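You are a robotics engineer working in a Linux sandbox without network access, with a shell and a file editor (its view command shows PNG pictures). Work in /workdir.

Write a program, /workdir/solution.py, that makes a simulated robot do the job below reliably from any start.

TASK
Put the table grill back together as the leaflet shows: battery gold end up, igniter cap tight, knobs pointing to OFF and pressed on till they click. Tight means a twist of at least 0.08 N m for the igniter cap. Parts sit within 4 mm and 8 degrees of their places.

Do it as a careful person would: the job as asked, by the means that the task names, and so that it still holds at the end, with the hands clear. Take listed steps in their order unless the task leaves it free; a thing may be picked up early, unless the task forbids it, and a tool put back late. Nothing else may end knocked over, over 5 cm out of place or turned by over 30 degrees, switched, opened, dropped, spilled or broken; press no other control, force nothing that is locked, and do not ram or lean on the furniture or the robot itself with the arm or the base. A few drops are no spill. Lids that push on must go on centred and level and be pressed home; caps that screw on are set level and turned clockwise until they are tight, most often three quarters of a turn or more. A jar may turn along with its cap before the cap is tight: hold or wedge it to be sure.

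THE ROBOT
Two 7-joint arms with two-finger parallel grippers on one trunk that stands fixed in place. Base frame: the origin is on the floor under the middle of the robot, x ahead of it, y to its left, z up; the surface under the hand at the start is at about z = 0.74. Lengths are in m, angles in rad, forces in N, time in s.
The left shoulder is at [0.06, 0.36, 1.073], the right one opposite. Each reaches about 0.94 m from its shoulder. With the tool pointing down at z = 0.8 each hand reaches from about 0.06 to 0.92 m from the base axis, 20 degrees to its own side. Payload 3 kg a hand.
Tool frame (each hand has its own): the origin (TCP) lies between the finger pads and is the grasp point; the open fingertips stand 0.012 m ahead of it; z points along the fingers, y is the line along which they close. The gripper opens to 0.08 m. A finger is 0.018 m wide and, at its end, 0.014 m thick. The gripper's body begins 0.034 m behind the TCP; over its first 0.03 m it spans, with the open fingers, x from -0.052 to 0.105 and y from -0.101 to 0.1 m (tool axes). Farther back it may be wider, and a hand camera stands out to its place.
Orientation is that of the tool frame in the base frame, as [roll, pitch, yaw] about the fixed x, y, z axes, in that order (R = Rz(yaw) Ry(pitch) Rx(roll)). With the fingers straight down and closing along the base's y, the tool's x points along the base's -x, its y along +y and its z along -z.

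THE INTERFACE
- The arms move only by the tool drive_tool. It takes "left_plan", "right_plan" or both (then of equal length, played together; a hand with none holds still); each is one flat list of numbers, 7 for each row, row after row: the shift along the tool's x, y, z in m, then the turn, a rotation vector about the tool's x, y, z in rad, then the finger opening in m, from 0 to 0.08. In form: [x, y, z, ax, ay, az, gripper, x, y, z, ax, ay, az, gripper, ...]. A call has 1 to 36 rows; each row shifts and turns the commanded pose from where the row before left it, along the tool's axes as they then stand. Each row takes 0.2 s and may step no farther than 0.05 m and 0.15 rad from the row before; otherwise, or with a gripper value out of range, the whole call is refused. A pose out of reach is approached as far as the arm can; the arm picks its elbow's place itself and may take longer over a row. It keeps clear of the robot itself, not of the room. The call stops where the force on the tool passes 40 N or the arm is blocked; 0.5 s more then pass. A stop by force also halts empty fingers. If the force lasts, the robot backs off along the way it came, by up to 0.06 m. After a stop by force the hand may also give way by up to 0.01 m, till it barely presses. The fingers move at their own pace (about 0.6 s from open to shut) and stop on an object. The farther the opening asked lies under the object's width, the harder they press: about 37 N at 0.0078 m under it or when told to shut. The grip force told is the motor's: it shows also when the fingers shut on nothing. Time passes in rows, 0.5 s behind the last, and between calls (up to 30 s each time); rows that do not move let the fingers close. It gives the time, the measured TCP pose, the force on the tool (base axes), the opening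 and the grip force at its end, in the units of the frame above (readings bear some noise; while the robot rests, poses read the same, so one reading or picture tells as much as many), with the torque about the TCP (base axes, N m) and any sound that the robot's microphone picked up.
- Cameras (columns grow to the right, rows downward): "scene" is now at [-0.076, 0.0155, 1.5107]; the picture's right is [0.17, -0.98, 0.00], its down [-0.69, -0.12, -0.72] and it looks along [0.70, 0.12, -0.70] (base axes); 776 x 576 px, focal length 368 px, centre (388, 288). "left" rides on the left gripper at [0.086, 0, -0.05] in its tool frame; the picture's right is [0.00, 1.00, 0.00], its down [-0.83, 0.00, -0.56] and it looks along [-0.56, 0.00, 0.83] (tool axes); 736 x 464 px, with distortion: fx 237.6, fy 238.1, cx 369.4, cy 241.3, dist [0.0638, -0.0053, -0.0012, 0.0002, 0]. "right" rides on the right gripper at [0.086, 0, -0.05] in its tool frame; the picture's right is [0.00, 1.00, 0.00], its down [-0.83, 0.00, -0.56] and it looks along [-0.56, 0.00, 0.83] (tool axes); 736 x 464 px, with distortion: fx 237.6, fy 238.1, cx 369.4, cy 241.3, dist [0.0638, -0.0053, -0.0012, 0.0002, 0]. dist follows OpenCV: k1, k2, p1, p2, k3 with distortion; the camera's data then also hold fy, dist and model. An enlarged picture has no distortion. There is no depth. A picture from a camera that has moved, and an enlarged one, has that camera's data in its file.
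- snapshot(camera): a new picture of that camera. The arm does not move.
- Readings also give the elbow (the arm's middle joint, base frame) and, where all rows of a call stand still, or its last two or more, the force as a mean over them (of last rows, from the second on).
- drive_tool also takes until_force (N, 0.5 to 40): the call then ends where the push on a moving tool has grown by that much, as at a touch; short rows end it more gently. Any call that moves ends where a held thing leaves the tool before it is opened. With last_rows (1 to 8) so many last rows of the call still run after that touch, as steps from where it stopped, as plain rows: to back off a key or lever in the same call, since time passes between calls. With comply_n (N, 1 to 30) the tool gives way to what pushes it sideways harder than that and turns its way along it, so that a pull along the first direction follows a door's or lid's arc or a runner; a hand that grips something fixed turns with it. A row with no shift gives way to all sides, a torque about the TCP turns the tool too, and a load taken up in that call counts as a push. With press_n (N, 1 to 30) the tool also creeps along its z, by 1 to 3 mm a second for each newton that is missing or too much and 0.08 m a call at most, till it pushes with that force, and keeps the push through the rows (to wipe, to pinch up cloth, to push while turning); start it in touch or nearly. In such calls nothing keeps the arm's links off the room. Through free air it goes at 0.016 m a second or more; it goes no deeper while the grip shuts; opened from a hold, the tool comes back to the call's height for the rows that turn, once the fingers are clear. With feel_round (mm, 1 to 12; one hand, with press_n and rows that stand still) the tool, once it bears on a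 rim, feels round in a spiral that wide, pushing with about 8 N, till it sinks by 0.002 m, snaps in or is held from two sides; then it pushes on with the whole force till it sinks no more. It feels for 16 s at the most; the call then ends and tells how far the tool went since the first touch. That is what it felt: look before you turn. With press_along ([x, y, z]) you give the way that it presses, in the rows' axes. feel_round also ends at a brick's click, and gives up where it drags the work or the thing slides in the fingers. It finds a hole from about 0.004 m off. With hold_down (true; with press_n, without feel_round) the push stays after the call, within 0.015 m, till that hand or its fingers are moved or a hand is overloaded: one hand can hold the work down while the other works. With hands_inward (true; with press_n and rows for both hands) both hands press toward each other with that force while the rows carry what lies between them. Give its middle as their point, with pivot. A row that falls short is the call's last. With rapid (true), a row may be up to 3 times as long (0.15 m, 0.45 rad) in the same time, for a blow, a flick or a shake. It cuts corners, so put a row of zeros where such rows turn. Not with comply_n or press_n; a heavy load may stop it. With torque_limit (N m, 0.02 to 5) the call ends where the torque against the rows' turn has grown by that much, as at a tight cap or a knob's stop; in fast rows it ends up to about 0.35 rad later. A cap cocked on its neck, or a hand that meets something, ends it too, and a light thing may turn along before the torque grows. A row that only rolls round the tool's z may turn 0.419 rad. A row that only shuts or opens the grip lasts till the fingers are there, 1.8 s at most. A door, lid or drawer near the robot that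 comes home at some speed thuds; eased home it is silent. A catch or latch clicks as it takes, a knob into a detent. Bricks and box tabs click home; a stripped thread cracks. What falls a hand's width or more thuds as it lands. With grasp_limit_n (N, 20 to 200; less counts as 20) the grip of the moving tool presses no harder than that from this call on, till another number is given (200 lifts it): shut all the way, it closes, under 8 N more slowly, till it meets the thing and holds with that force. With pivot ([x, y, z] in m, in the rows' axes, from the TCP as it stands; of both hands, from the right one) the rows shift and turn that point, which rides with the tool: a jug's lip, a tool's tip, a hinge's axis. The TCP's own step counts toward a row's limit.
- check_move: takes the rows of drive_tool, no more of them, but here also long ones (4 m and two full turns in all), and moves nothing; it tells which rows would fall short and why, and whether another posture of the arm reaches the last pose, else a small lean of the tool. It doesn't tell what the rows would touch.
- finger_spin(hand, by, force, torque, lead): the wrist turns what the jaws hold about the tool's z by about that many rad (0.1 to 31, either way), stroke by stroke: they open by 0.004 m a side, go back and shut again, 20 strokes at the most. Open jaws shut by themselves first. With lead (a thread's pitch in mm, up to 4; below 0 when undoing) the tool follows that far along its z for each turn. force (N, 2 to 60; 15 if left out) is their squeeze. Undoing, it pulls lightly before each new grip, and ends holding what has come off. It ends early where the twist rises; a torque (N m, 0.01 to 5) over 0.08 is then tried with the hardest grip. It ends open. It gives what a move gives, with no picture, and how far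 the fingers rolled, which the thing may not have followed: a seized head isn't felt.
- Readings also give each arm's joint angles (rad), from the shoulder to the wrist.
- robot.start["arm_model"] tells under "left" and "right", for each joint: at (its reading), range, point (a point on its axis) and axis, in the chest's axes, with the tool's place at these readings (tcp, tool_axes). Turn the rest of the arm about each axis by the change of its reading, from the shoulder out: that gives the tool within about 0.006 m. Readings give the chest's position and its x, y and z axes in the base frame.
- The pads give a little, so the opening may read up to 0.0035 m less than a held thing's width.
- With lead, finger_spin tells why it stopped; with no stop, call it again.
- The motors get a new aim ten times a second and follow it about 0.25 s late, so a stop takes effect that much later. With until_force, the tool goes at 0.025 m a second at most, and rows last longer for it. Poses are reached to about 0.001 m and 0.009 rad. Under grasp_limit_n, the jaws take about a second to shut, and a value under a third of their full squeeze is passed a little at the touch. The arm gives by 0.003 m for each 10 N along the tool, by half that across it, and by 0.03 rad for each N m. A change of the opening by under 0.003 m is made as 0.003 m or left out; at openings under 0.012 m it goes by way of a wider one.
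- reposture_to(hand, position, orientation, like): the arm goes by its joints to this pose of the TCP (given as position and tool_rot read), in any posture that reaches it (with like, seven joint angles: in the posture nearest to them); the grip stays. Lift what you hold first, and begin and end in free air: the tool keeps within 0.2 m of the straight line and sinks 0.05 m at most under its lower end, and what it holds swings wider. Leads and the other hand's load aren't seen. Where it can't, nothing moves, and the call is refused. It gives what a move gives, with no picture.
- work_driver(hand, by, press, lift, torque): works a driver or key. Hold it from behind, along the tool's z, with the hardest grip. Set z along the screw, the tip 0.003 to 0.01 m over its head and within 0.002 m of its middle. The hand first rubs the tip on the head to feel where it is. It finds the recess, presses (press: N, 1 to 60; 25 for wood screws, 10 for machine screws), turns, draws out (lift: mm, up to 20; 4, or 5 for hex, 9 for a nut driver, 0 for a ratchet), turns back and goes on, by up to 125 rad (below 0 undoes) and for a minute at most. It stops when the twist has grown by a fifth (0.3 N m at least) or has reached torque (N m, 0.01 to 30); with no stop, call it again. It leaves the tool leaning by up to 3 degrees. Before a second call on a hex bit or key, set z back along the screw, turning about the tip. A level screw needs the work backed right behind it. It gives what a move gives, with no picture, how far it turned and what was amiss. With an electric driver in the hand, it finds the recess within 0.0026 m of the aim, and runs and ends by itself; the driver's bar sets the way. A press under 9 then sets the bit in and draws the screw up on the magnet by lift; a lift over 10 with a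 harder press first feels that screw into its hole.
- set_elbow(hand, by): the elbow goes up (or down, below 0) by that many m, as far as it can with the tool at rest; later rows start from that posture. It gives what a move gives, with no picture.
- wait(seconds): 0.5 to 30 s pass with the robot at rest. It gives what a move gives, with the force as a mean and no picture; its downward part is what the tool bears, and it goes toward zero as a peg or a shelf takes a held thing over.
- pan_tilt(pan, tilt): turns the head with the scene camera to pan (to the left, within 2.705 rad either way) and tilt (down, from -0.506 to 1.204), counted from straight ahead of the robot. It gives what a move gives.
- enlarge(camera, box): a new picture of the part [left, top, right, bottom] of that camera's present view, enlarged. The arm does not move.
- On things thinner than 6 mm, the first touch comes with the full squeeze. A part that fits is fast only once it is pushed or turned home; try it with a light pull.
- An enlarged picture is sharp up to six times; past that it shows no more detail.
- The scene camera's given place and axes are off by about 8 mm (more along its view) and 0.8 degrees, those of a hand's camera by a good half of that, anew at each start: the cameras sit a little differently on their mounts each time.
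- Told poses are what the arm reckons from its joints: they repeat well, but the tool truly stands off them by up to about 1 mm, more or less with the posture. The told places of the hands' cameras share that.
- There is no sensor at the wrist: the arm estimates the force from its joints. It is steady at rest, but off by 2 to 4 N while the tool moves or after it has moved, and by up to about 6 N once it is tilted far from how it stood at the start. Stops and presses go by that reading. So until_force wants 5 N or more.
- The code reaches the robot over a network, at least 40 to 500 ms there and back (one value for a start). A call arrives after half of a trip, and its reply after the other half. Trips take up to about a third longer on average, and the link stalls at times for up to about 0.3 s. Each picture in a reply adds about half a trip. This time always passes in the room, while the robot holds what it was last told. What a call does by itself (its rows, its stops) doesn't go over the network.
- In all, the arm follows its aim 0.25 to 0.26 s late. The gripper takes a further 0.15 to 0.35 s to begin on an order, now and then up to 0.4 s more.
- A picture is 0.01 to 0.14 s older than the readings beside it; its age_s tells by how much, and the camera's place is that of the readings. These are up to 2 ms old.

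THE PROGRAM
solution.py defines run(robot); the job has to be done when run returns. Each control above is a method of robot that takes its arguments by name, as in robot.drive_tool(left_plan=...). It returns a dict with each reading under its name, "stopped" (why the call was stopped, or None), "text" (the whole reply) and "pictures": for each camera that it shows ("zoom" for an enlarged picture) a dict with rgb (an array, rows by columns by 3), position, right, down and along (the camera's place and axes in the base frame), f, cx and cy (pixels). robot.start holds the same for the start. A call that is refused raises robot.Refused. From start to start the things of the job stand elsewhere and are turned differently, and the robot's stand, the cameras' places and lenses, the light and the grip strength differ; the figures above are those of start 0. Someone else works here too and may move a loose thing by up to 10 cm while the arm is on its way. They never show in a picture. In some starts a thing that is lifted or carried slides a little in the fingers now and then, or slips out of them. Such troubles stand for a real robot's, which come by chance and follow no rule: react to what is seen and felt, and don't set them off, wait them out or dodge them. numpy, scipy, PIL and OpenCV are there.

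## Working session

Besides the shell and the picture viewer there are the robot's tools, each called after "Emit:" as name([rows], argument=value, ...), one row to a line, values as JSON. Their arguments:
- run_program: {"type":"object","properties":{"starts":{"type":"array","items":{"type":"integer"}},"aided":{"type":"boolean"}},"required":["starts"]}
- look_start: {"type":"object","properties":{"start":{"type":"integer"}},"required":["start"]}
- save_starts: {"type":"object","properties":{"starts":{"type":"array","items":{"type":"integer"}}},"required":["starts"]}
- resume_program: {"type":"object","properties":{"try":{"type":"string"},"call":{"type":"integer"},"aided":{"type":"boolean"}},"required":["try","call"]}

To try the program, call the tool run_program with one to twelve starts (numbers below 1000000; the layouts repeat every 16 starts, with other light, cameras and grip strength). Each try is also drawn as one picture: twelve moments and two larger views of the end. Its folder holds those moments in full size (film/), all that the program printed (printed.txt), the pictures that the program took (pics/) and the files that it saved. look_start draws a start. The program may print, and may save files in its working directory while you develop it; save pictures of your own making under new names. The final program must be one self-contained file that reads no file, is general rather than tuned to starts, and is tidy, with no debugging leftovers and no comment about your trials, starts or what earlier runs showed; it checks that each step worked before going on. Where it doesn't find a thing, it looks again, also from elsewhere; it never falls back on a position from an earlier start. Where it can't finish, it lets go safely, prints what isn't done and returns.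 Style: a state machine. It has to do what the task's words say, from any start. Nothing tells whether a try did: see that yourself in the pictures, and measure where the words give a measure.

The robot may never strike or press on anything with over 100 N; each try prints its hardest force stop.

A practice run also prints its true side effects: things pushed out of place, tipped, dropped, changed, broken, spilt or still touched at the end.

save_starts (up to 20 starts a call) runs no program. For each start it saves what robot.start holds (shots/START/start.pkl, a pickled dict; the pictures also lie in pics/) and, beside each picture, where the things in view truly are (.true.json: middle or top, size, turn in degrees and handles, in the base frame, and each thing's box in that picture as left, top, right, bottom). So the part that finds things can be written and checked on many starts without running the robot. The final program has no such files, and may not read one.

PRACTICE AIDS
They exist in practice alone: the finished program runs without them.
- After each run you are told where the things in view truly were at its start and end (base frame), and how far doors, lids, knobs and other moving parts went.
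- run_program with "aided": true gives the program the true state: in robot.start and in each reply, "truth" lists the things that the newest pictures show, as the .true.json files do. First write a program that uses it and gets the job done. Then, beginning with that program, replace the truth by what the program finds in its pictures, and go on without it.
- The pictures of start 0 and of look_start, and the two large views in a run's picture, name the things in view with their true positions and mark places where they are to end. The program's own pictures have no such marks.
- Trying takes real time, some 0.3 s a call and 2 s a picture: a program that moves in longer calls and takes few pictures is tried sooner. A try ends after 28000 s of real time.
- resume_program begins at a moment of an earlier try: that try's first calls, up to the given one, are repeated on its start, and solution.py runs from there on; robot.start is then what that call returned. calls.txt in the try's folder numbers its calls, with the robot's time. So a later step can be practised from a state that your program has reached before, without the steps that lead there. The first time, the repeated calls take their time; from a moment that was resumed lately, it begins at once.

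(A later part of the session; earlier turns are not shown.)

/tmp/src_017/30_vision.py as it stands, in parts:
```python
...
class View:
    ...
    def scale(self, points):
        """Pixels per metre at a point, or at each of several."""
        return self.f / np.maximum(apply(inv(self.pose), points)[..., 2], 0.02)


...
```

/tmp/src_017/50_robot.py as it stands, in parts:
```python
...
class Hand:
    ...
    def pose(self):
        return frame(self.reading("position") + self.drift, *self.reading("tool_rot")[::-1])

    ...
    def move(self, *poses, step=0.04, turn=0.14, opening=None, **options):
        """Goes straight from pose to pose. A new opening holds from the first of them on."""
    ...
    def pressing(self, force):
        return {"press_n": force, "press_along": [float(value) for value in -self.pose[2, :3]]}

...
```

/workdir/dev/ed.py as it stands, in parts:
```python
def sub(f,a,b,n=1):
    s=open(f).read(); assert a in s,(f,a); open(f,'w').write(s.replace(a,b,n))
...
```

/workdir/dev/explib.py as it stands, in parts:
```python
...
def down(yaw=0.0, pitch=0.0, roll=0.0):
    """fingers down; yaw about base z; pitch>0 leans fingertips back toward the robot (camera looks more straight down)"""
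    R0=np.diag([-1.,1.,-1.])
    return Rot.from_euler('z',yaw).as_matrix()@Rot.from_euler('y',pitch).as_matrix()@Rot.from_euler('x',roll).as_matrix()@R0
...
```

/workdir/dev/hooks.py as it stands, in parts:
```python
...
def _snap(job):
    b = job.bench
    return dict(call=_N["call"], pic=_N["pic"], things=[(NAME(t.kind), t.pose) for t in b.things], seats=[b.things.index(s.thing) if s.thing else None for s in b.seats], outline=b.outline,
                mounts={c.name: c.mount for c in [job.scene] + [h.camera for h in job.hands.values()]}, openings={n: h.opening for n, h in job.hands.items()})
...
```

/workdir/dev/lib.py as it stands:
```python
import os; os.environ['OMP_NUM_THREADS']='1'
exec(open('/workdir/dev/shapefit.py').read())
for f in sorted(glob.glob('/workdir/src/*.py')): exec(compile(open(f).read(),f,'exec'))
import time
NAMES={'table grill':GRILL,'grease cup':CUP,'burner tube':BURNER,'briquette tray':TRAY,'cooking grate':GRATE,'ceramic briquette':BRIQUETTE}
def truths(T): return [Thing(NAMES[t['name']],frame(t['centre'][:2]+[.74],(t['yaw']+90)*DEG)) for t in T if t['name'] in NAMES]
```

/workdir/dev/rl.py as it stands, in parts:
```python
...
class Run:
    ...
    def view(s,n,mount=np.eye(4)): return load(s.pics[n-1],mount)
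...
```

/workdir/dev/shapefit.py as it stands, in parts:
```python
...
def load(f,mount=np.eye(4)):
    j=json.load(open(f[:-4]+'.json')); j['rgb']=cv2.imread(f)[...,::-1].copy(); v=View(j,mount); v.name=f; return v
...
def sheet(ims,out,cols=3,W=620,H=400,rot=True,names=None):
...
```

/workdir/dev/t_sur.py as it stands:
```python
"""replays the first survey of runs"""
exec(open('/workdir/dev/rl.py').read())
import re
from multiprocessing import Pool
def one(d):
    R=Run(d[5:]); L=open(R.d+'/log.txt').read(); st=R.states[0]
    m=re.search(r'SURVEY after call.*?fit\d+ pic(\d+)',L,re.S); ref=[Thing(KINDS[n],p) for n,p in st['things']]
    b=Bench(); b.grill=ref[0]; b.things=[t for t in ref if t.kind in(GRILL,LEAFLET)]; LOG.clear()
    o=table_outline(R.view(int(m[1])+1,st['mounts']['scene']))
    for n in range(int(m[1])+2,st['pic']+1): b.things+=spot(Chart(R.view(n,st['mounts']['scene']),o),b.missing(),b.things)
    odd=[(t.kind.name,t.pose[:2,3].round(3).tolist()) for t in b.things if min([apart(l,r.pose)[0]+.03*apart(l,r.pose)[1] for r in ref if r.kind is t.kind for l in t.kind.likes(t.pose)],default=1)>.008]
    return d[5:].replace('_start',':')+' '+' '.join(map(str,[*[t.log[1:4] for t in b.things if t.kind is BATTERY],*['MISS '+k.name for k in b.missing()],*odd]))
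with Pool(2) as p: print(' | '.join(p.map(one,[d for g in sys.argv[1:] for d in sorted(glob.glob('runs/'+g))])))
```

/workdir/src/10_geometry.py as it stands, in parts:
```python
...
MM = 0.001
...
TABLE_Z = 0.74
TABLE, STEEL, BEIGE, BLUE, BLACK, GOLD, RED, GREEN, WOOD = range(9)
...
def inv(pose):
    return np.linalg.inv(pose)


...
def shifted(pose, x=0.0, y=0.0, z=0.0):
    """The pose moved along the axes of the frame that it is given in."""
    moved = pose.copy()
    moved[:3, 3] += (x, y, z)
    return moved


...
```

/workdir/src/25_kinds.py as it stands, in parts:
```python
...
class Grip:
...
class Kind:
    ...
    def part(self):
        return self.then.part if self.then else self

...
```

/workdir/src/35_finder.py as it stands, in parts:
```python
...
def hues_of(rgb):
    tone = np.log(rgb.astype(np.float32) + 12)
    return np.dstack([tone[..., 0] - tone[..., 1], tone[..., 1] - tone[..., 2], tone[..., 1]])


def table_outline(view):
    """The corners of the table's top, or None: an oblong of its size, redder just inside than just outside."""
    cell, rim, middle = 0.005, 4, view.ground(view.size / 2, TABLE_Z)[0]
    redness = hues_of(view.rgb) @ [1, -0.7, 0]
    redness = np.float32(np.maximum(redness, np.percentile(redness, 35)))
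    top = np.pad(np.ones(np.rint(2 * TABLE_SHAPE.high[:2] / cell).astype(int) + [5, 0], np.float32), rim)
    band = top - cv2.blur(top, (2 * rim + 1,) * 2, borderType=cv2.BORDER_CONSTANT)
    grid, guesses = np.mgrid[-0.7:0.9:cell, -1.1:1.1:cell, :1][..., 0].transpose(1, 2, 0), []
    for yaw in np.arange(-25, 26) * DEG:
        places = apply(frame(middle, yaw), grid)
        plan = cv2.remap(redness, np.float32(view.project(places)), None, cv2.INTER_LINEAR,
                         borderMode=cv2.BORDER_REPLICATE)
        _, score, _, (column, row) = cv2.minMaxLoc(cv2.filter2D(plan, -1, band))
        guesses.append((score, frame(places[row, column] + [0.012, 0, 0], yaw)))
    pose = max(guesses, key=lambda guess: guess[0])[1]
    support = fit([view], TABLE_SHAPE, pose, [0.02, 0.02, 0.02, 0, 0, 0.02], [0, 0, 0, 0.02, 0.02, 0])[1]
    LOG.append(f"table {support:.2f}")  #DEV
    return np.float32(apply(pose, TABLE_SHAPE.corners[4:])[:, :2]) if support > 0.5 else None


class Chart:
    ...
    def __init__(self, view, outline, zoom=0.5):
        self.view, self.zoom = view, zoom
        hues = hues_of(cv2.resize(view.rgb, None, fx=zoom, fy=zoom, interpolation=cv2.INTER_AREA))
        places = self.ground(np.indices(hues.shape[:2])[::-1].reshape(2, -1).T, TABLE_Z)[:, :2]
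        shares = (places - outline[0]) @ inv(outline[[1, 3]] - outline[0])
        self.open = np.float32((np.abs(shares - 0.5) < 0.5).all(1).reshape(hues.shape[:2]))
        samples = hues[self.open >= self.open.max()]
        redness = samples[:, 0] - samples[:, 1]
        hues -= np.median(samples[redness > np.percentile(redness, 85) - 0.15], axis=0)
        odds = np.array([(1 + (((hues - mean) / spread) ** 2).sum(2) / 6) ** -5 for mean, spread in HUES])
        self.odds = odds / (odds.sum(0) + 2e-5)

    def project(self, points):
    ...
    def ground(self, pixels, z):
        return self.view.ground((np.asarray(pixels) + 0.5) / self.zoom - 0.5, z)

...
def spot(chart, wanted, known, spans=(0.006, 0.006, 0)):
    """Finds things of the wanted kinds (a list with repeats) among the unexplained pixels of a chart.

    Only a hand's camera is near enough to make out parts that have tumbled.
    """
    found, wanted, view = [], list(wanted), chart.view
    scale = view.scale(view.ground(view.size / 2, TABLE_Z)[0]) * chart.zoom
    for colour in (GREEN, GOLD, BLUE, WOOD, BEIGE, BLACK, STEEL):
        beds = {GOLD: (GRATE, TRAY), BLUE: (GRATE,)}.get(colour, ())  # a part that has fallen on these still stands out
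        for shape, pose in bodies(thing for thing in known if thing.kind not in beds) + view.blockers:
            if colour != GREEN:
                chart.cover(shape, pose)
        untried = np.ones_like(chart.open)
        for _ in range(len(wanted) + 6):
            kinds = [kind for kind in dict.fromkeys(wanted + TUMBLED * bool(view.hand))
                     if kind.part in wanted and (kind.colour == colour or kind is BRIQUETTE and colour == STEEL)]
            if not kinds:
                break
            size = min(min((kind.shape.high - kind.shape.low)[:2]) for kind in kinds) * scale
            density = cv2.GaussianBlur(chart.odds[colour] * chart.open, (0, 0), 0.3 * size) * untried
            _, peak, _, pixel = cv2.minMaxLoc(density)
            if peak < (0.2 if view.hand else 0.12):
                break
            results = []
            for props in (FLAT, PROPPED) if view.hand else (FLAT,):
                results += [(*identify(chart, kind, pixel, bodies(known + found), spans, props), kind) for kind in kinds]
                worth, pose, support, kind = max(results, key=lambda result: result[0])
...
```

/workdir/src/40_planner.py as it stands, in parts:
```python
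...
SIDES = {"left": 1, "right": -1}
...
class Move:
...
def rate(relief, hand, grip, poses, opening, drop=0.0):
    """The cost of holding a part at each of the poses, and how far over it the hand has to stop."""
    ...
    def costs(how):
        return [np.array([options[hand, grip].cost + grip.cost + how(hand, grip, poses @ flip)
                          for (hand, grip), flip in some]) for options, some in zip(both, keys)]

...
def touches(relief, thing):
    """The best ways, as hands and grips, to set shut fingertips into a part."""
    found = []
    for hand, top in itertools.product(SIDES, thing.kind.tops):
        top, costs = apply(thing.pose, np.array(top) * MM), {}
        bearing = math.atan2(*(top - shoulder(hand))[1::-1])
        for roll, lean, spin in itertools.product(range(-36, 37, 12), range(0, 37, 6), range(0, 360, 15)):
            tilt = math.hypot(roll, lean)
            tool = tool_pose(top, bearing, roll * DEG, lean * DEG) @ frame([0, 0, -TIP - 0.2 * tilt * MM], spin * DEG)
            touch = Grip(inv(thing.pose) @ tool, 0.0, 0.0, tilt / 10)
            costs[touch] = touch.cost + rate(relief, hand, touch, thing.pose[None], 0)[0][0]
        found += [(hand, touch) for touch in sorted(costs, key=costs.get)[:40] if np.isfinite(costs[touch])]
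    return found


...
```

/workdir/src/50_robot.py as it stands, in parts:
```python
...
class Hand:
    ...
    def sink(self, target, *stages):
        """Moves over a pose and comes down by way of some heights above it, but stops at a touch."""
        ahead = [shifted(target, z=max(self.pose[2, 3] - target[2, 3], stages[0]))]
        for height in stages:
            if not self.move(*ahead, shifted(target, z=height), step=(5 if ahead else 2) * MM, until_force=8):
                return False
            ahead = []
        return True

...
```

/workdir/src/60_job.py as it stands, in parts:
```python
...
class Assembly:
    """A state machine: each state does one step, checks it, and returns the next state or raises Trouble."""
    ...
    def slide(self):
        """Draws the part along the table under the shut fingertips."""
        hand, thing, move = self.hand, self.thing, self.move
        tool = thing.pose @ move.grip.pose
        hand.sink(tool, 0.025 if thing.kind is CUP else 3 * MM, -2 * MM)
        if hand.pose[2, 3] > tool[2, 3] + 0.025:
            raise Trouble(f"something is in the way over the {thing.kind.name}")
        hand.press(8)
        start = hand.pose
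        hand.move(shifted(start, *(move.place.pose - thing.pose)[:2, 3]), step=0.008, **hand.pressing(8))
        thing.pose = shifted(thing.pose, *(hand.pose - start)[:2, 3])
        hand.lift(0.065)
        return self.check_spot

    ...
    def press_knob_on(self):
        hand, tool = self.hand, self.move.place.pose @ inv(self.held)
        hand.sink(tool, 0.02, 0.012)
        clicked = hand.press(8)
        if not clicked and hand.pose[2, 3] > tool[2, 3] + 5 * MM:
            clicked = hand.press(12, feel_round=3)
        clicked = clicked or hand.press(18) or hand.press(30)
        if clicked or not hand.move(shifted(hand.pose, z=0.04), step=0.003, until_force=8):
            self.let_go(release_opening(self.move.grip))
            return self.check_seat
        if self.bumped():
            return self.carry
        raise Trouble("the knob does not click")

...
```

View /workdir/pics/t.png

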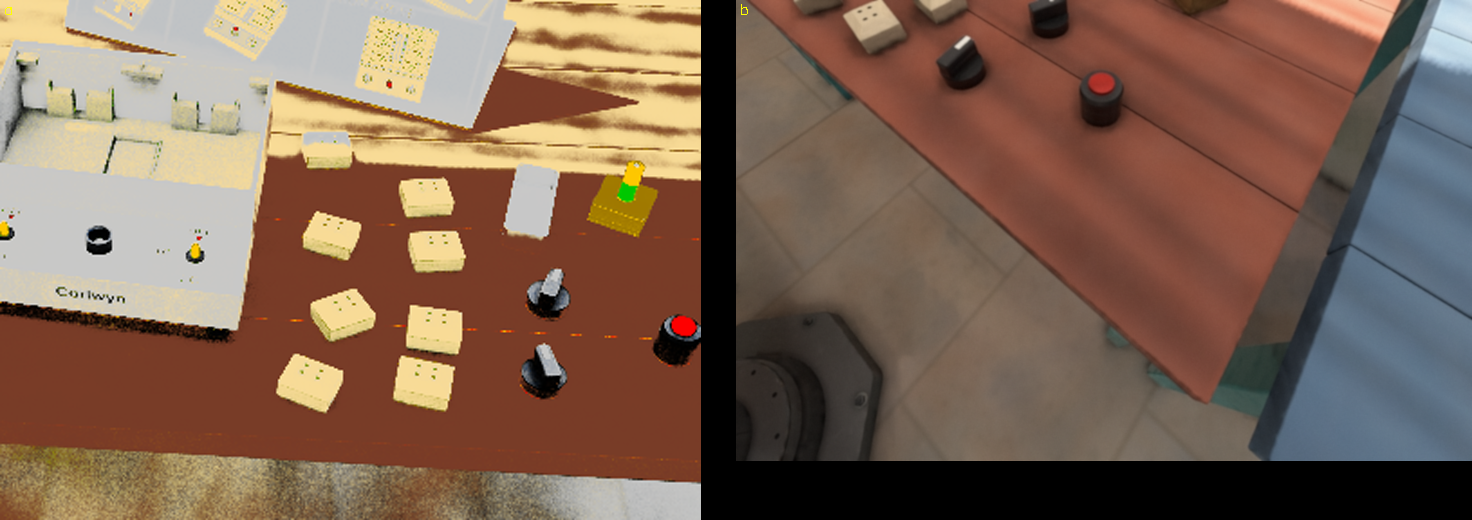

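Emit:
save_starts(starts=[5000,5001,5002,5003,5004,5005,5006,5007,5008,5009,5010,5011,5012,5013,5014,5015,5016,5017,5018,5019])

```text
shots/5000: start.pkl, pics/000_scene.true.json, pics/000_right.true.json, pics/000_left.true.json
shots/5001: start.pkl, pics/000_scene.true.json, pics/000_right.true.json, pics/000_left.true.json
shots/5002: start.pkl, pics/000_scene.true.json, pics/000_right.true.json, pics/000_left.true.json
shots/5003: start.pkl, pics/000_scene.true.json, pics/000_right.true.json, pics/000_left.true.json
shots/5004: start.pkl, pics/000_scene.true.json, pics/000_right.true.json, pics/000_left.true.json
shots/5005: start.pkl, pics/000_scene.true.json, pics/000_right.true.json, pics/000_left.true.json
shots/5006: start.pkl, pics/000_scene.true.json, pics/000_right.true.json, pics/000_left.true.json
shots/5007: start.pkl, pics/000_scene.true.json, pics/000_right.true.json, pics/000_left.true.json
shots/5008: start.pkl, pics/000_scene.true.json, pics/000_right.true.json, pics/000_left.true.json
shots/5009: start.pkl, pics/000_scene.true.json, pics/000_right.true.json, pics/000_left.true.json
shots/5010: start.pkl, pics/000_scene.true.json, pics/000_right.true.json, pics/000_left.true.json
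shots/5011: start.pkl, pics/000_scene.true.json, pics/000_right.true.json, pics/000_left.true.json
shots/5012: start.pkl, pics/000_scene.true.json, pics/000_right.true.json, pics/000_left.true.json
shots/5013: start.pkl, pics/000_scene.true.json, pics/000_right.true.json, pics/000_left.true.json
shots/5014: start.pkl, pics/000_scene.true.json, pics/000_right.true.json, pics/000_left.true.json
shots/5015: start.pkl, pics/000_scene.true.json, pics/000_right.true.json, pics/000_left.true.json
shots/5016: start.pkl, pics/000_scene.true.json, pics/000_right.true.json, pics/000_left.true.json
shots/5017: start.pkl, pics/000_scene.true.json, pics/000_right.true.json, pics/000_left.true.json
shots/5018: start.pkl, pics/000_scene.true.json, pics/000_right.true.json, pics/000_left.true.json
shots/5019: start.pkl, pics/000_scene.true.json, pics/000_right.true.json, pics/000_left.true.json
```

Emit:
save_starts(starts=[5020,5021,5022,5023,5024,5025,5026,5027,5028,5029,5030,5031,5032,5033,5034,5035,5036,5037,5038,5039])

```text
shots/5020: start.pkl, pics/000_scene.true.json, pics/000_right.true.json, pics/000_left.true.json
shots/5021: start.pkl, pics/000_scene.true.json, pics/000_right.true.json, pics/000_left.true.json
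shots/5022: start.pkl, pics/000_scene.true.json, pics/000_right.true.json, pics/000_left.true.json
shots/5023: start.pkl, pics/000_scene.true.json, pics/000_right.true.json, pics/000_left.true.json
shots/5024: start.pkl, pics/000_scene.true.json, pics/000_right.true.json, pics/000_left.true.json
shots/5025: start.pkl, pics/000_scene.true.json, pics/000_right.true.json, pics/000_left.true.json
shots/5026: start.pkl, pics/000_scene.true.json, pics/000_right.true.json, pics/000_left.true.json
shots/5027: start.pkl, pics/000_scene.true.json, pics/000_right.true.json, pics/000_left.true.json
shots/5028: start.pkl, pics/000_scene.true.json, pics/000_right.true.json, pics/000_left.true.json
shots/5029: start.pkl, pics/000_scene.true.json, pics/000_right.true.json, pics/000_left.true.json
shots/5030: start.pkl, pics/000_scene.true.json, pics/000_right.true.json, pics/000_left.true.json
shots/5031: start.pkl, pics/000_scene.true.json, pics/000_right.true.json, pics/000_left.true.json
shots/5032: start.pkl, pics/000_scene.true.json, pics/000_right.true.json, pics/000_left.true.json
shots/5033: start.pkl, pics/000_scene.true.json, pics/000_right.true.json, pics/000_left.true.json
shots/5034: start.pkl, pics/000_scene.true.json, pics/000_right.true.json, pics/000_left.true.json
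shots/5035: start.pkl, pics/000_scene.true.json, pics/000_right.true.json, pics/000_left.true.json
shots/5036: start.pkl, pics/000_scene.true.json, pics/000_right.true.json, pics/000_left.true.json
shots/5037: start.pkl, pics/000_scene.true.json, pics/000_right.true.json, pics/000_left.true.json
shots/5038: start.pkl, pics/000_scene.true.json, pics/000_right.true.json, pics/000_left.true.json
shots/5039: start.pkl, pics/000_scene.true.json, pics/000_right.true.json, pics/000_left.true.json
```

Emit:
save_starts(starts=[5040,5041,5042,5043,5044,5045,5046,5047,5048,5049,5050,5051,5052,5053,5054,5055,5056,5057,5058,5059])

```text
shots/5040: start.pkl, pics/000_scene.true.json, pics/000_right.true.json, pics/000_left.true.json
shots/5041: start.pkl, pics/000_scene.true.json, pics/000_right.true.json, pics/000_left.true.json
shots/5042: start.pkl, pics/000_scene.true.json, pics/000_right.true.json, pics/000_left.true.json
shots/5043: start.pkl, pics/000_scene.true.json, pics/000_right.true.json, pics/000_left.true.json
shots/5044: start.pkl, pics/000_scene.true.json, pics/000_right.true.json, pics/000_left.true.json
shots/5045: start.pkl, pics/000_scene.true.json, pics/000_right.true.json, pics/000_left.true.json
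shots/5046: start.pkl, pics/000_scene.true.json, pics/000_right.true.json, pics/000_left.true.json
shots/5047: start.pkl, pics/000_scene.true.json, pics/000_right.true.json, pics/000_left.true.json
shots/5048: start.pkl, pics/000_scene.true.json, pics/000_right.true.json, pics/000_left.true.json
shots/5049: start.pkl, pics/000_scene.true.json, pics/000_right.true.json, pics/000_left.true.json
shots/5050: start.pkl, pics/000_scene.true.json, pics/000_right.true.json, pics/000_left.true.json
shots/5051: start.pkl, pics/000_scene.true.json, pics/000_right.true.json, pics/000_left.true.json
shots/5052: start.pkl, pics/000_scene.true.json, pics/000_right.true.json, pics/000_left.true.json
shots/5053: start.pkl, pics/000_scene.true.json, pics/000_right.true.json, pics/000_left.true.json
shots/5054: start.pkl, pics/000_scene.true.json, pics/000_right.true.json, pics/000_left.true.json
shots/5055: start.pkl, pics/000_scene.true.json, pics/000_right.true.json, pics/000_left.true.json
shots/5056: start.pkl, pics/000_scene.true.json, pics/000_right.true.json, pics/000_left.true.json
shots/5057: start.pkl, pics/000_scene.true.json, pics/000_right.true.json, pics/000_left.true.json
shots/5058: start.pkl, pics/000_scene.true.json, pics/000_right.true.json, pics/000_left.true.json
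shots/5059: start.pkl, pics/000_scene.true.json, pics/000_right.true.json, pics/000_left.true.json
```

```bash
cd /workdir; cat > /tmp/b.py <<'E'
exec(open('/workdir/dev/rl.py').read())
ims=[];names=[]
for n in range(5000,5060):
    p=pickle.load(open(f'shots/{n}/start.pkl','rb'))['pictures']['scene']; ims.append(np.array(p['rgb'])[140:420,100:680,::-1]); names.append(str(n))
sheet(ims,'/workdir/pics/t.png',6,260,126,rot=False,names=names)
E
python3 /tmp/b.py
```

```text
(no output)
```

View /workdir/pics/t.png

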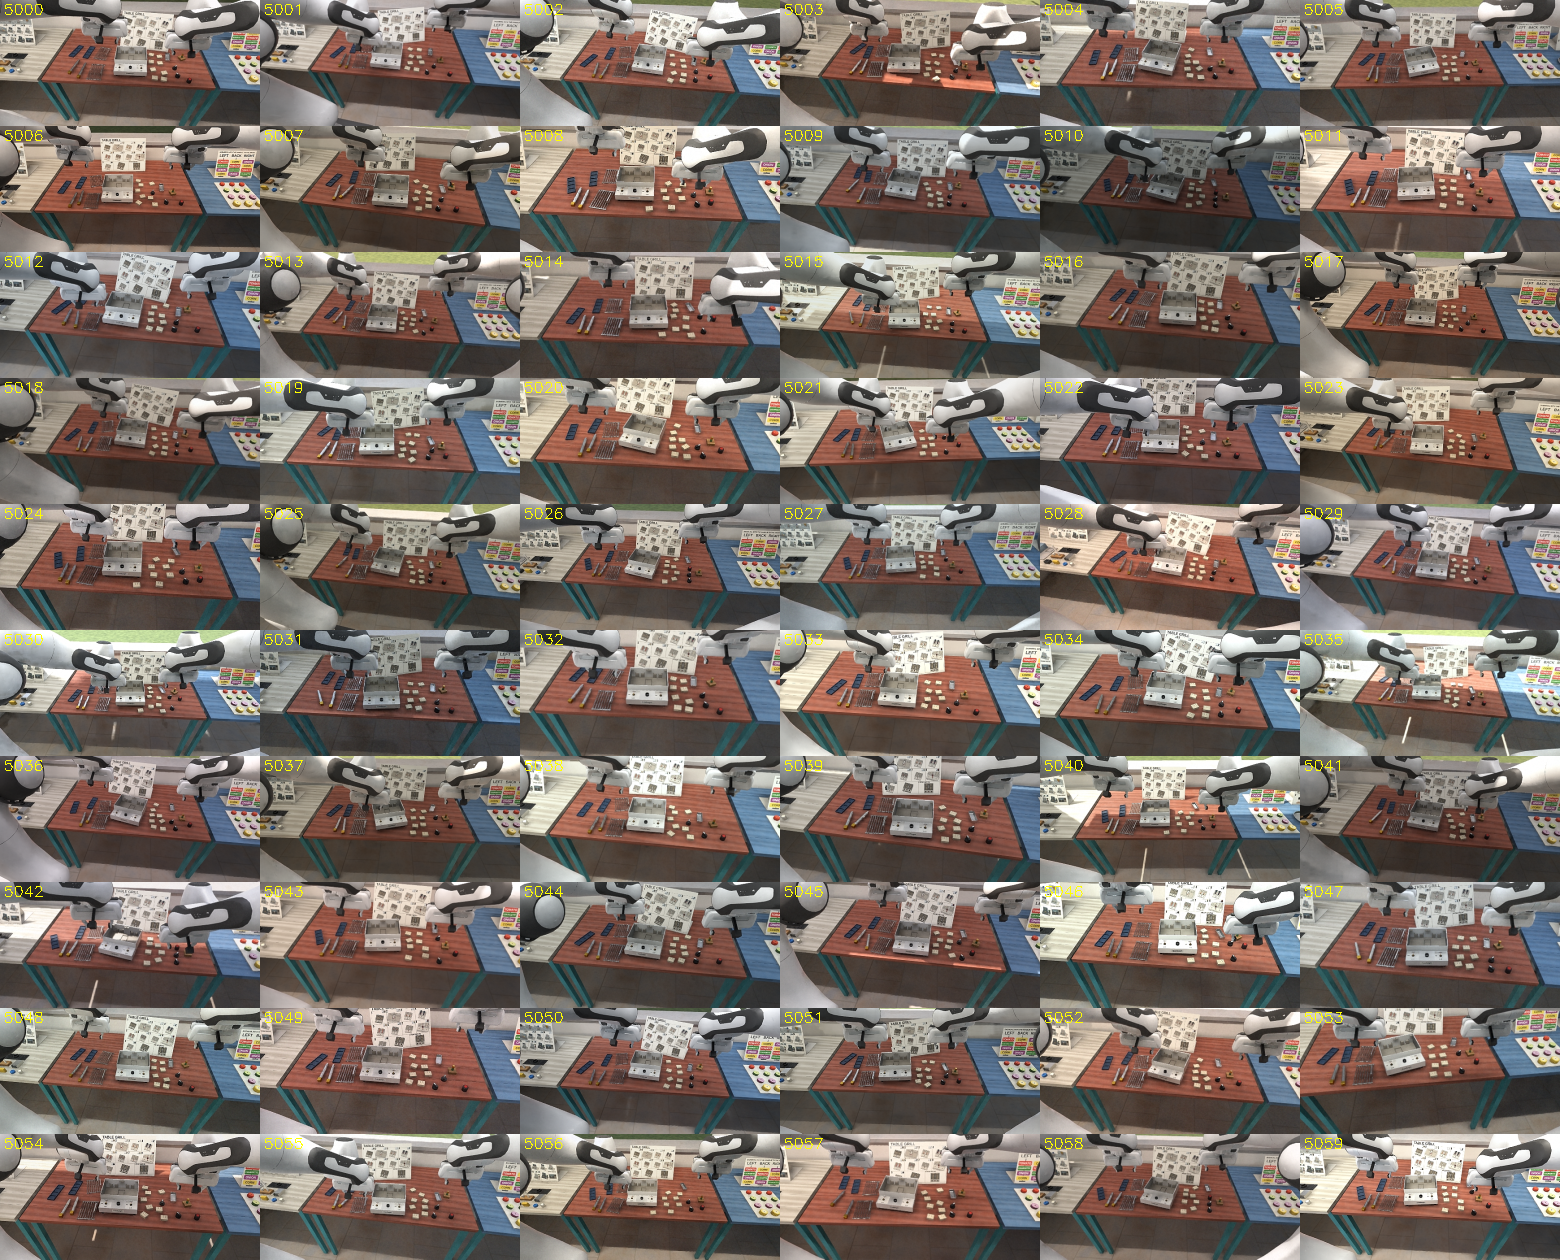

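```bash
cd /workdir; cat > /tmp/e.py <<'E'
exec(open('/workdir/dev/ed.py').read())
J='src/60_job.py'; P='src/40_planner.py'; K='src/25_kinds.py'; F='src/35_finder.py'; R='src/50_robot.py'
sub(F,'''        self.odds = odds / (odds.sum(0) + 2e-5)
''','''        odds[TABLE, sunlit(rgb, hues, (0.07 * self.scale) ** 2)] = 5
        self.odds = odds / (odds.sum(0) + 2e-5)
''')
sub(F,'''        self.view, self.zoom = view, zoom
        hues = hues_of(cv2.resize(view.rgb, None, fx=zoom, fy=zoom, interpolation=cv2.INTER_AREA))
''','''        self.view, self.zoom, self.scale = view, zoom, zoom * view.scale(view.ground(view.size / 2, TABLE_Z)[0])
        rgb = cv2.resize(view.rgb, None, fx=zoom, fy=zoom, interpolation=cv2.INTER_AREA)
        hues = hues_of(rgb)
''')
sub(F,'''def table_outline(view):''','''def sunlit(rgb, hues, least):
    """Patches, of some pixels at least, where the table is so bright that its red is cut off."""
    red, green, _ = cv2.split(np.int16(rgb))
    labels = ndimage.label((red > 238) & (red - green > 12) & (np.abs(hues[..., 1]) < 0.17))[0]
    return (labels > 0) & (np.bincount(labels.ravel()) > least)[labels]


def table_outline(view):''')
sub(F,'''    scale = view.scale(view.ground(view.size / 2, TABLE_Z)[0]) * chart.zoom
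''','')
sub(F,'for kind in kinds) * scale','for kind in kinds) * chart.scale')
sub(P,'''    """The best ways, as hands and grips, to set shut fingertips into a part."""
    found = []
    for hand, top in itertools.product(SIDES, thing.kind.tops):
        top, costs''','''    """The best ways, as hands and grips, to set shut fingertips into a part, or both their pads onto its top."""
    found = []
    for hand, top in itertools.product(SIDES, thing.kind.tops):
        recessed = (top[2] + 2) * MM < thing.kind.shape.high[2]
        top, costs''')
sub(P,'''            touch = Grip(inv(thing.pose) @ tool, 0.0, 0.0, tilt / 10)
            costs[touch] = touch.cost + rate(relief, hand, touch, thing.pose[None], 0)[0][0]
''','''            if recessed or abs(tool[2, 1]) < 0.18:
                touch = Grip(inv(thing.pose) @ tool, 0.0, 0.0, tilt / 10)
                costs[touch] = touch.cost + rate(relief, hand, touch, thing.pose[None], 0)[0][0]
''')
sub(J,'''        start = hand.pose
        hand.move(shifted(start, *(move.place.pose - thing.pose)[:2, 3]), step=0.008, **hand.pressing(8))
''','''        start, way = hand.pose, (move.place.pose - thing.pose)[:2, 3]
        for share in np.linspace(0, 1, 2 + int(np.linalg.norm(way) / 0.06))[1:]:
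            if (sunk := (start - hand.pose)[2, 3]) < 0.012:  # else the fingertips have slipped off
                hand.move(shifted(start, *share * way, -sunk), step=0.008, **hand.pressing(8))
''')
sub(R,'''        """Moves over a pose and comes down by way of some heights above it, but stops at a touch."""''','''        """Comes down to a pose by way of some heights above it, but stops at a touch. Returns whether it is down."""''')
sub(R,'''until_force=8):
                return False
            ahead = []
        return True
''','''until_force=8):
                break
            ahead = []
        return self.pose[2, 3] < target[2, 3] + stages[-1] + 2.5 * MM
''')
E
python3 /tmp/e.py; cat > dev/x_stop.py <<'E'

def _stop(self): _STATES.append(_snap(self))
_stop.__name__ = "choose"; Assembly.choose = _stop
E
python3 dev/build.py -p 3 -x dev/x_stop.py; python3 dev/t_sur.py '020*'
```

```text
2153 lines
020:42 (0.78, 1.22, 0.84) | 020:44 (0.84, 1.18, 0.77) | 020:46 (0.82, 1.19, 0.79) | 020:48 (0.83, 1.25, 0.85) | 020:50 (0.87, 1.14, 0.72)
```

Emit:
run_program(starts=[5003,5010,5028,5030,5035,5040,5042])

```text
start 5003: the program ran to its end; ended at 82 s after 41 calls; force stops 0; side effects: none; picture: runs/024_start5003/film.png
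truly, at the start (base frame, m): table grill middle [0.75, 0.093, 0.788], turned -89.0 degrees; grease cup middle [0.772, -0.293, 0.751], turned -81.0 degrees; burner tube middle [0.688, 0.396, 0.75], turned -93.0 degrees; briquette tray middle [0.867, 0.413, 0.746], turned -91.0 degrees; cooking grate middle [0.672, 0.304, 0.757], turned -87.0 degrees; ceramic briquette middle [0.624, -0.072, 0.752], turned -80.0 degrees; ceramic briquette middle [0.681, -0.087, 0.752], turned -84.0 degrees; ceramic briquette middle [0.749, -0.083, 0.752], turned -104.0 degrees; ceramic briquette middle [0.844, -0.137, 0.752], turned -79.0 degrees; burner tube middle [0.68, 0.458, 0.75], turned -102.0 degrees; briquette tray middle [0.91, 0.515, 0.746], turned -117.0 degrees; cooking grate middle [0.894, 0.297, 0.757], turned -87.0 degrees; ceramic briquette middle [0.589, -0.138, 0.752], turned -56.0 degrees; ceramic briquette middle [0.657, -0.155, 0.752], turned -88.0 degrees; ceramic briquette middle [0.745, -0.154, 0.752], turned -121.0 degrees; ceramic briquette middle [0.835, -0.201, 0.752], turned -104.0 degrees
truly, at the end (base frame, m): table grill middle [0.75, 0.093, 0.788], turned -89.0 degrees; grease cup middle [0.772, -0.293, 0.751], turned -81.0 degrees; burner tube middle [0.688, 0.396, 0.75], turned -93.0 degrees; briquette tray middle [0.867, 0.413, 0.746], turned -91.0 degrees; cooking grate middle [0.672, 0.304, 0.757], turned -87.0 degrees; ceramic briquette middle [0.624, -0.072, 0.752], turned -80.0 degrees; ceramic briquette middle [0.681, -0.087, 0.752], turned -84.0 degrees; ceramic briquette middle [0.749, -0.083, 0.752], turned -104.0 degrees; ceramic briquette middle [0.844, -0.137, 0.752], turned -79.0 degrees; burner tube middle [0.68, 0.458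, 0.75], turned -102.0 degrees; briquette tray middle [0.91, 0.515, 0.746], turned -117.0 degrees; cooking grate middle [0.894, 0.297, 0.757], turned -87.0 degrees; ceramic briquette middle [0.589, -0.138, 0.752], turned -56.0 degrees; ceramic briquette middle [0.657, -0.155, 0.752], turned -88.0 degrees; ceramic briquette middle [0.745, -0.154, 0.752], turned -121.0 degrees; ceramic briquette middle [0.835, -0.201, 0.752], turned -104.0 degrees
Not fitted: grease cup, burner, burner, tray, tray, briquette, briquette, briquette, briquette, briquette, briquette, briquette, briquette, grate, grate, battery, igniter cap, knob, knob.

start 5010: the program ran to its end; ended at 82 s after 41 calls; force stops 0; side effects: none; picture: runs/024_start5010/film.png
truly, at the start (base frame, m): table grill middle [0.766, 0.048, 0.788], turned -109.0 degrees; grease cup middle [0.854, -0.342, 0.751], turned -87.0 degrees; burner tube middle [0.738, 0.383, 0.75], turned -101.0 degrees; briquette tray middle [0.922, 0.371, 0.746], turned -93.0 degrees; cooking grate middle [0.707, 0.293, 0.757], turned -95.0 degrees; ceramic briquette middle [0.598, -0.117, 0.752], turned -95.0 degrees; ceramic briquette middle [0.699, -0.134, 0.752], turned -101.0 degrees; ceramic briquette middle [0.778, -0.151, 0.752], turned -91.0 degrees; ceramic briquette middle [0.829, -0.161, 0.752], turned -98.0 degrees; burner tube middle [0.739, 0.444, 0.75], turned -92.0 degrees; briquette tray middle [0.814, 0.537, 0.746], turned -66.0 degrees; cooking grate middle [0.93, 0.252, 0.757], turned -92.0 degrees; ceramic briquette middle [0.624, -0.192, 0.752], turned -76.0 degrees; ceramic briquette middle [0.692, -0.223, 0.752], turned -98.0 degrees; ceramic briquette middle [0.762, -0.207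, 0.752], turned -94.0 degrees; ceramic briquette middle [0.862, -0.242, 0.752], turned -60.0 degrees
truly, at the end (base frame, m): table grill middle [0.766, 0.048, 0.788], turned -109.0 degrees; grease cup middle [0.854, -0.342, 0.751], turned -87.0 degrees; burner tube middle [0.738, 0.383, 0.75], turned -101.0 degrees; briquette tray middle [0.922, 0.371, 0.746], turned -93.0 degrees; cooking grate middle [0.707, 0.293, 0.757], turned -95.0 degrees; ceramic briquette middle [0.598, -0.117, 0.752], turned -95.0 degrees; ceramic briquette middle [0.699, -0.134, 0.752], turned -101.0 degrees; ceramic briquette middle [0.778, -0.151, 0.752], turned -91.0 degrees; ceramic briquette middle [0.829, -0.161, 0.752], turned -98.0 degrees; burner tube middle [0.739, 0.444, 0.75], turned -92.0 degrees; briquette tray middle [0.814, 0.537, 0.746], turned -66.0 degrees; cooking grate middle [0.93, 0.252, 0.757], turned -92.0 degrees; ceramic briquette middle [0.624, -0.192, 0.752], turned -76.0 degrees; ceramic briquette middle [0.692, -0.223, 0.752], turned -98.0 degrees; ceramic briquette middle [0.762, -0.207, 0.752], turned -94.0 degrees; ceramic briquette middle [0.862, -0.242, 0.752], turned -60.0 degrees
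Not fitted: grease cup, burner, burner, tray, tray, briquette, briquette, briquette, briquette, briquette, briquette, briquette, briquette, grate, grate, battery, igniter cap, knob, knob.

start 5028: the program ran to its end; ended at 89 s after 41 calls; force stops 0; side effects: none; picture: runs/024_start5028/film.png
truly, at the start (base frame, m): table grill middle [0.746, 0.041, 0.788], turned -101.0 degrees; grease cup middle [0.758, -0.332, 0.751], turned -105.0 degrees; burner tube middle [0.688, 0.355, 0.75], turned -84.0 degrees; briquette tray middle [0.927, 0.349, 0.746], turned -102.0 degrees; cooking grate middle [0.676, 0.252, 0.757], turned -97.0 degrees; ceramic briquette middle [0.606, -0.119, 0.752], turned -111.0 degrees; ceramic briquette middle [0.677, -0.134, 0.752], turned -83.0 degrees; ceramic briquette middle [0.742, -0.143, 0.752], turned -98.0 degrees; ceramic briquette middle [0.807, -0.171, 0.752], turned -94.0 degrees; burner tube middle [0.712, 0.424, 0.75], turned -95.0 degrees; briquette tray middle [0.818, 0.495, 0.746], turned -120.0 degrees; cooking grate middle [0.914, 0.232, 0.757], turned -92.0 degrees; ceramic briquette middle [0.6, -0.183, 0.752], turned -112.0 degrees; ceramic briquette middle [0.66, -0.214, 0.752], turned -83.0 degrees; ceramic briquette middle [0.72, -0.213, 0.752], turned -100.0 degrees; ceramic briquette middle [0.828, -0.259, 0.752], turned -115.0 degrees
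truly, at the end (base frame, m): table grill middle [0.746, 0.041, 0.788], turned -101.0 degrees; grease cup middle [0.758, -0.332, 0.751], turned -105.0 degrees; burner tube middle [0.688, 0.355, 0.75], turned -84.0 degrees; briquette tray middle [0.927, 0.349, 0.746], turned -102.0 degrees; cooking grate middle [0.676, 0.252, 0.757], turned -97.0 degrees; ceramic briquette middle [0.606, -0.119, 0.752], turned -111.0 degrees; ceramic briquette middle [0.677, -0.134, 0.752], turned -83.0 degrees; ceramic briquette middle [0.742, -0.143, 0.752], turned -98.0 degrees; ceramic briquette middle [0.807, -0.171, 0.752], turned -94.0 degrees; burner tube middle [0.712, 0.424, 0.75], turned -95.0 degrees; briquette tray middle [0.818, 0.495, 0.746], turned -120.0 degrees; cooking grate middle [0.914, 0.232, 0.757], turned -92.0 degrees; ceramic briquette middle [0.6, -0.183, 0.752], turned -112.0 degrees; ceramic briquette middle [0.66, -0.214, 0.752], turned -83.0 degrees; ceramic briquette middle [0.72, -0.213, 0.752], turned -100.0 degrees; ceramic briquette middle [0.828, -0.259, 0.752], turned -115.0 degrees
Not fitted: grease cup, burner, burner, tray, tray, briquette, briquette, briquette, briquette, briquette, briquette, briquette, briquette, grate, grate, battery, igniter cap, knob, knob.

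start 5030: the program ran to its end; ended at 88 s after 40 calls; force stops 0; side effects: none; picture: runs/024_start5030/film.png
truly, at the start (base frame, m): table grill middle [0.787, -0.01, 0.788], turned -90.0 degrees; grease cup middle [0.867, -0.298, 0.751], turned -77.0 degrees; burner tube middle [0.709, 0.356, 0.75], turned -94.0 degrees; briquette tray middle [0.907, 0.348, 0.746], turned -90.0 degrees; cooking grate middle [0.701, 0.213, 0.757], turned -96.0 degrees; ceramic briquette middle [0.659, -0.174, 0.752], turned -95.0 degrees; ceramic briquette middle [0.618, -0.088, 0.752], turned -85.0 degrees; ceramic briquette middle [0.779, -0.174, 0.752], turned -80.0 degrees; ceramic briquette middle [0.897, -0.191, 0.752], turned -56.0 degrees; burner tube middle [0.719, 0.408, 0.75], turned -89.0 degrees; briquette tray middle [0.803, 0.475, 0.746], turned -104.0 degrees; cooking grate middle [0.911, 0.233, 0.757], turned -92.0 degrees; ceramic briquette middle [0.609, -0.258, 0.752], turned -84.0 degrees; ceramic briquette middle [0.676, -0.238, 0.752], turned -98.0 degrees; ceramic briquette middle [0.835, -0.196, 0.752], turned -90.0 degrees; ceramic briquette middle [0.761, -0.254, 0.752], turned -102.0 degrees
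truly, at the end (base frame, m): table grill middle [0.787, -0.01, 0.788], turned -90.0 degrees; grease cup middle [0.867, -0.298, 0.751], turned -77.0 degrees; burner tube middle [0.709, 0.356, 0.75], turned -94.0 degrees; briquette tray middle [0.907, 0.348, 0.746], turned -90.0 degrees; cooking grate middle [0.701, 0.213, 0.757], turned -96.0 degrees; ceramic briquette middle [0.659, -0.174, 0.752], turned -95.0 degrees; ceramic briquette middle [0.618, -0.088, 0.752], turned -85.0 degrees; ceramic briquette middle [0.779, -0.174, 0.752], turned -80.0 degrees; ceramic briquette middle [0.897, -0.191, 0.752], turned -56.0 degrees; burner tube middle [0.719, 0.408, 0.75], turned -89.0 degrees; briquette tray middle [0.803, 0.475, 0.746], turned -104.0 degrees; cooking grate middle [0.911, 0.233, 0.757], turned -92.0 degrees; ceramic briquette middle [0.609, -0.258, 0.752], turned -84.0 degrees; ceramic briquette middle [0.676, -0.238, 0.752], turned -98.0 degrees; ceramic briquette middle [0.835, -0.196, 0.752], turned -90.0 degrees; ceramic briquette middle [0.761, -0.254, 0.752], turned -102.0 degrees
Not fitted: grease cup, burner, burner, tray, tray, briquette, briquette, briquette, briquette, briquette, briquette, briquette, briquette, grate, grate, battery, igniter cap, knob, knob.

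start 5035: the program ran to its end; ended at 410 s after 73 calls; force stops 0; side effects: none; picture: runs/024_start5035/film.png
truly, at the start (base frame, m): table grill middle [0.75, 0.093, 0.788], turned -89.0 degrees; grease cup middle [0.772, -0.293, 0.751], turned -81.0 degrees; burner tube middle [0.688, 0.396, 0.75], turned -93.0 degrees; briquette tray middle [0.867, 0.413, 0.746], turned -91.0 degrees; cooking grate middle [0.672, 0.304, 0.757], turned -87.0 degrees; ceramic briquette middle [0.624, -0.072, 0.752], turned -80.0 degrees; ceramic briquette middle [0.681, -0.087, 0.752], turned -84.0 degrees; ceramic briquette middle [0.749, -0.083, 0.752], turned -104.0 degrees; ceramic briquette middle [0.844, -0.137, 0.752], turned -79.0 degrees; burner tube middle [0.68, 0.458, 0.75], turned -102.0 degrees; briquette tray middle [0.91, 0.515, 0.746], turned -117.0 degrees; cooking grate middle [0.894, 0.297, 0.757], turned -87.0 degrees; ceramic briquette middle [0.589, -0.138, 0.752], turned -56.0 degrees; ceramic briquette middle [0.657, -0.155, 0.752], turned -88.0 degrees; ceramic briquette middle [0.745, -0.154, 0.752], turned -121.0 degrees; ceramic briquette middle [0.835, -0.201, 0.752], turned -104.0 degrees
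truly, at the end (base frame, m): table grill middle [0.75, 0.093, 0.788], turned -89.0 degrees; grease cup middle [0.772, -0.293, 0.751], turned -81.0 degrees; burner tube middle [0.688, 0.396, 0.75], turned -93.0 degrees; briquette tray middle [0.867, 0.413, 0.746], turned -91.0 degrees; cooking grate middle [0.672, 0.304, 0.757], turned -87.0 degrees; ceramic briquette middle [0.624, -0.072, 0.752], turned -80.0 degrees; ceramic briquette middle [0.681, -0.087, 0.752], turned -84.0 degrees; ceramic briquette middle [0.749, -0.083, 0.752], turned -104.0 degrees; ceramic briquette middle [0.844, -0.137, 0.752], turned -79.0 degrees; burner tube middle [0.68, 0.458, 0.75], turned -102.0 degrees; briquette tray middle [0.91, 0.515, 0.746], turned -117.0 degrees; cooking grate middle [0.894, 0.297, 0.757], turned -87.0 degrees; ceramic briquette middle [0.589, -0.138, 0.752], turned -56.0 degrees; ceramic briquette middle [0.657, -0.155, 0.752], turned -88.0 degrees; ceramic briquette middle [0.745, -0.154, 0.752], turned -121.0 degrees; ceramic briquette middle [0.835, -0.201, 0.752], turned -104.0 degrees
Not fitted: grease cup, burner, burner, tray, tray, briquette, briquette, briquette, briquette, briquette, briquette, briquette, briquette, grate, grate, battery, igniter cap, knob, knob.

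start 5040: the program ran to its end; ended at 85 s after 41 calls; force stops 0; side effects: none; picture: runs/024_start5040/film.png
truly, at the start (base frame, m): table grill middle [0.749, 0.182, 0.788], turned -85.0 degrees; grease cup middle [0.914, -0.157, 0.751], turned -71.0 degrees; burner tube middle [0.612, 0.481, 0.75], turned -87.0 degrees; briquette tray middle [0.814, 0.496, 0.746], turned -74.0 degrees; cooking grate middle [0.627, 0.375, 0.757], turned -95.0 degrees; ceramic briquette middle [0.601, -0.051, 0.752], turned -91.0 degrees; ceramic briquette middle [0.576, 0.077, 0.752], turned -79.0 degrees; ceramic briquette middle [0.738, 0.001, 0.752], turned -84.0 degrees; ceramic briquette middle [0.812, -0.026, 0.752], turned -52.0 degrees; burner tube middle [0.627, 0.536, 0.75], turned -86.0 degrees; briquette tray middle [0.73, 0.621, 0.746], turned -64.0 degrees; cooking grate middle [0.857, 0.379, 0.757], turned -85.0 degrees; ceramic briquette middle [0.671, -0.016, 0.752], turned -91.0 degrees; ceramic briquette middle [0.682, -0.113, 0.752], turned -83.0 degrees; ceramic briquette middle [0.751, -0.09, 0.752], turned -76.0 degrees; ceramic briquette middle [0.809, -0.123, 0.752], turned -91.0 degrees
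truly, at the end (base frame, m): table grill middle [0.749, 0.182, 0.788], turned -85.0 degrees; grease cup middle [0.914, -0.157, 0.751], turned -71.0 degrees; burner tube middle [0.612, 0.481, 0.75], turned -87.0 degrees; briquette tray middle [0.814, 0.496, 0.746], turned -74.0 degrees; cooking grate middle [0.627, 0.375, 0.757], turned -95.0 degrees; ceramic briquette middle [0.601, -0.051, 0.752], turned -91.0 degrees; ceramic briquette middle [0.576, 0.077, 0.752], turned -79.0 degrees; ceramic briquette middle [0.738, 0.001, 0.752], turned -84.0 degrees; ceramic briquette middle [0.812, -0.026, 0.752], turned -52.0 degrees; burner tube middle [0.627, 0.536, 0.75], turned -86.0 degrees; briquette tray middle [0.73, 0.621, 0.746], turned -64.0 degrees; cooking grate middle [0.857, 0.379, 0.757], turned -85.0 degrees; ceramic briquette middle [0.671, -0.016, 0.752], turned -91.0 degrees; ceramic briquette middle [0.682, -0.113, 0.752], turned -83.0 degrees; ceramic briquette middle [0.751, -0.09, 0.752], turned -76.0 degrees; ceramic briquette middle [0.809, -0.123, 0.752], turned -91.0 degrees
Not fitted: grease cup, burner, burner, tray, tray, briquette, briquette, briquette, briquette, briquette, briquette, briquette, briquette, grate, grate, battery, igniter cap, knob, knob.

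start 5042: the program ran to its end; ended at 85 s after 41 calls; force stops 0; side effects: none; picture: runs/024_start5042/film.png
truly, at the start (base frame, m): table grill middle [0.766, 0.048, 0.788], turned -109.0 degrees; grease cup middle [0.854, -0.342, 0.751], turned -87.0 degrees; burner tube middle [0.738, 0.383, 0.75], turned -101.0 degrees; briquette tray middle [0.922, 0.371, 0.746], turned -93.0 degrees; cooking grate middle [0.707, 0.293, 0.757], turned -95.0 degrees; ceramic briquette middle [0.598, -0.117, 0.752], turned -95.0 degrees; ceramic briquette middle [0.699, -0.134, 0.752], turned -101.0 degrees; ceramic briquette middle [0.778, -0.151, 0.752], turned -91.0 degrees; ceramic briquette middle [0.829, -0.161, 0.752], turned -98.0 degrees; burner tube middle [0.739, 0.444, 0.75], turned -92.0 degrees; briquette tray middle [0.814, 0.537, 0.746], turned -66.0 degrees; cooking grate middle [0.93, 0.252, 0.757], turned -92.0 degrees; ceramic briquette middle [0.624, -0.192, 0.752], turned -76.0 degrees; ceramic briquette middle [0.692, -0.223, 0.752], turned -98.0 degrees; ceramic briquette middle [0.762, -0.207, 0.752], turned -94.0 degrees; ceramic briquette middle [0.862, -0.242, 0.752], turned -60.0 degrees
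truly, at the end (base frame, m): table grill middle [0.766, 0.048, 0.788], turned -109.0 degrees; grease cup middle [0.854, -0.342, 0.751], turned -87.0 degrees; burner tube middle [0.738, 0.383, 0.75], turned -101.0 degrees; briquette tray middle [0.922, 0.371, 0.746], turned -93.0 degrees; cooking grate middle [0.707, 0.293, 0.757], turned -95.0 degrees; ceramic briquette middle [0.598, -0.117, 0.752], turned -95.0 degrees; ceramic briquette middle [0.699, -0.134, 0.752], turned -101.0 degrees; ceramic briquette middle [0.778, -0.151, 0.752], turned -91.0 degrees; ceramic briquette middle [0.829, -0.161, 0.752], turned -98.0 degrees; burner tube middle [0.739, 0.444, 0.75], turned -92.0 degrees; briquette tray middle [0.814, 0.537, 0.746], turned -66.0 degrees; cooking grate middle [0.93, 0.252, 0.757], turned -92.0 degrees; ceramic briquette middle [0.624, -0.192, 0.752], turned -76.0 degrees; ceramic briquette middle [0.692, -0.223, 0.752], turned -98.0 degrees; ceramic briquette middle [0.762, -0.207, 0.752], turned -94.0 degrees; ceramic briquette middle [0.862, -0.242, 0.752], turned -60.0 degrees
Not fitted: grease cup, burner, burner, tray, tray, briquette, briquette, briquette, briquette, briquette, briquette, briquette, briquette, grate, grate, battery, igniter cap, knob, knob.
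```

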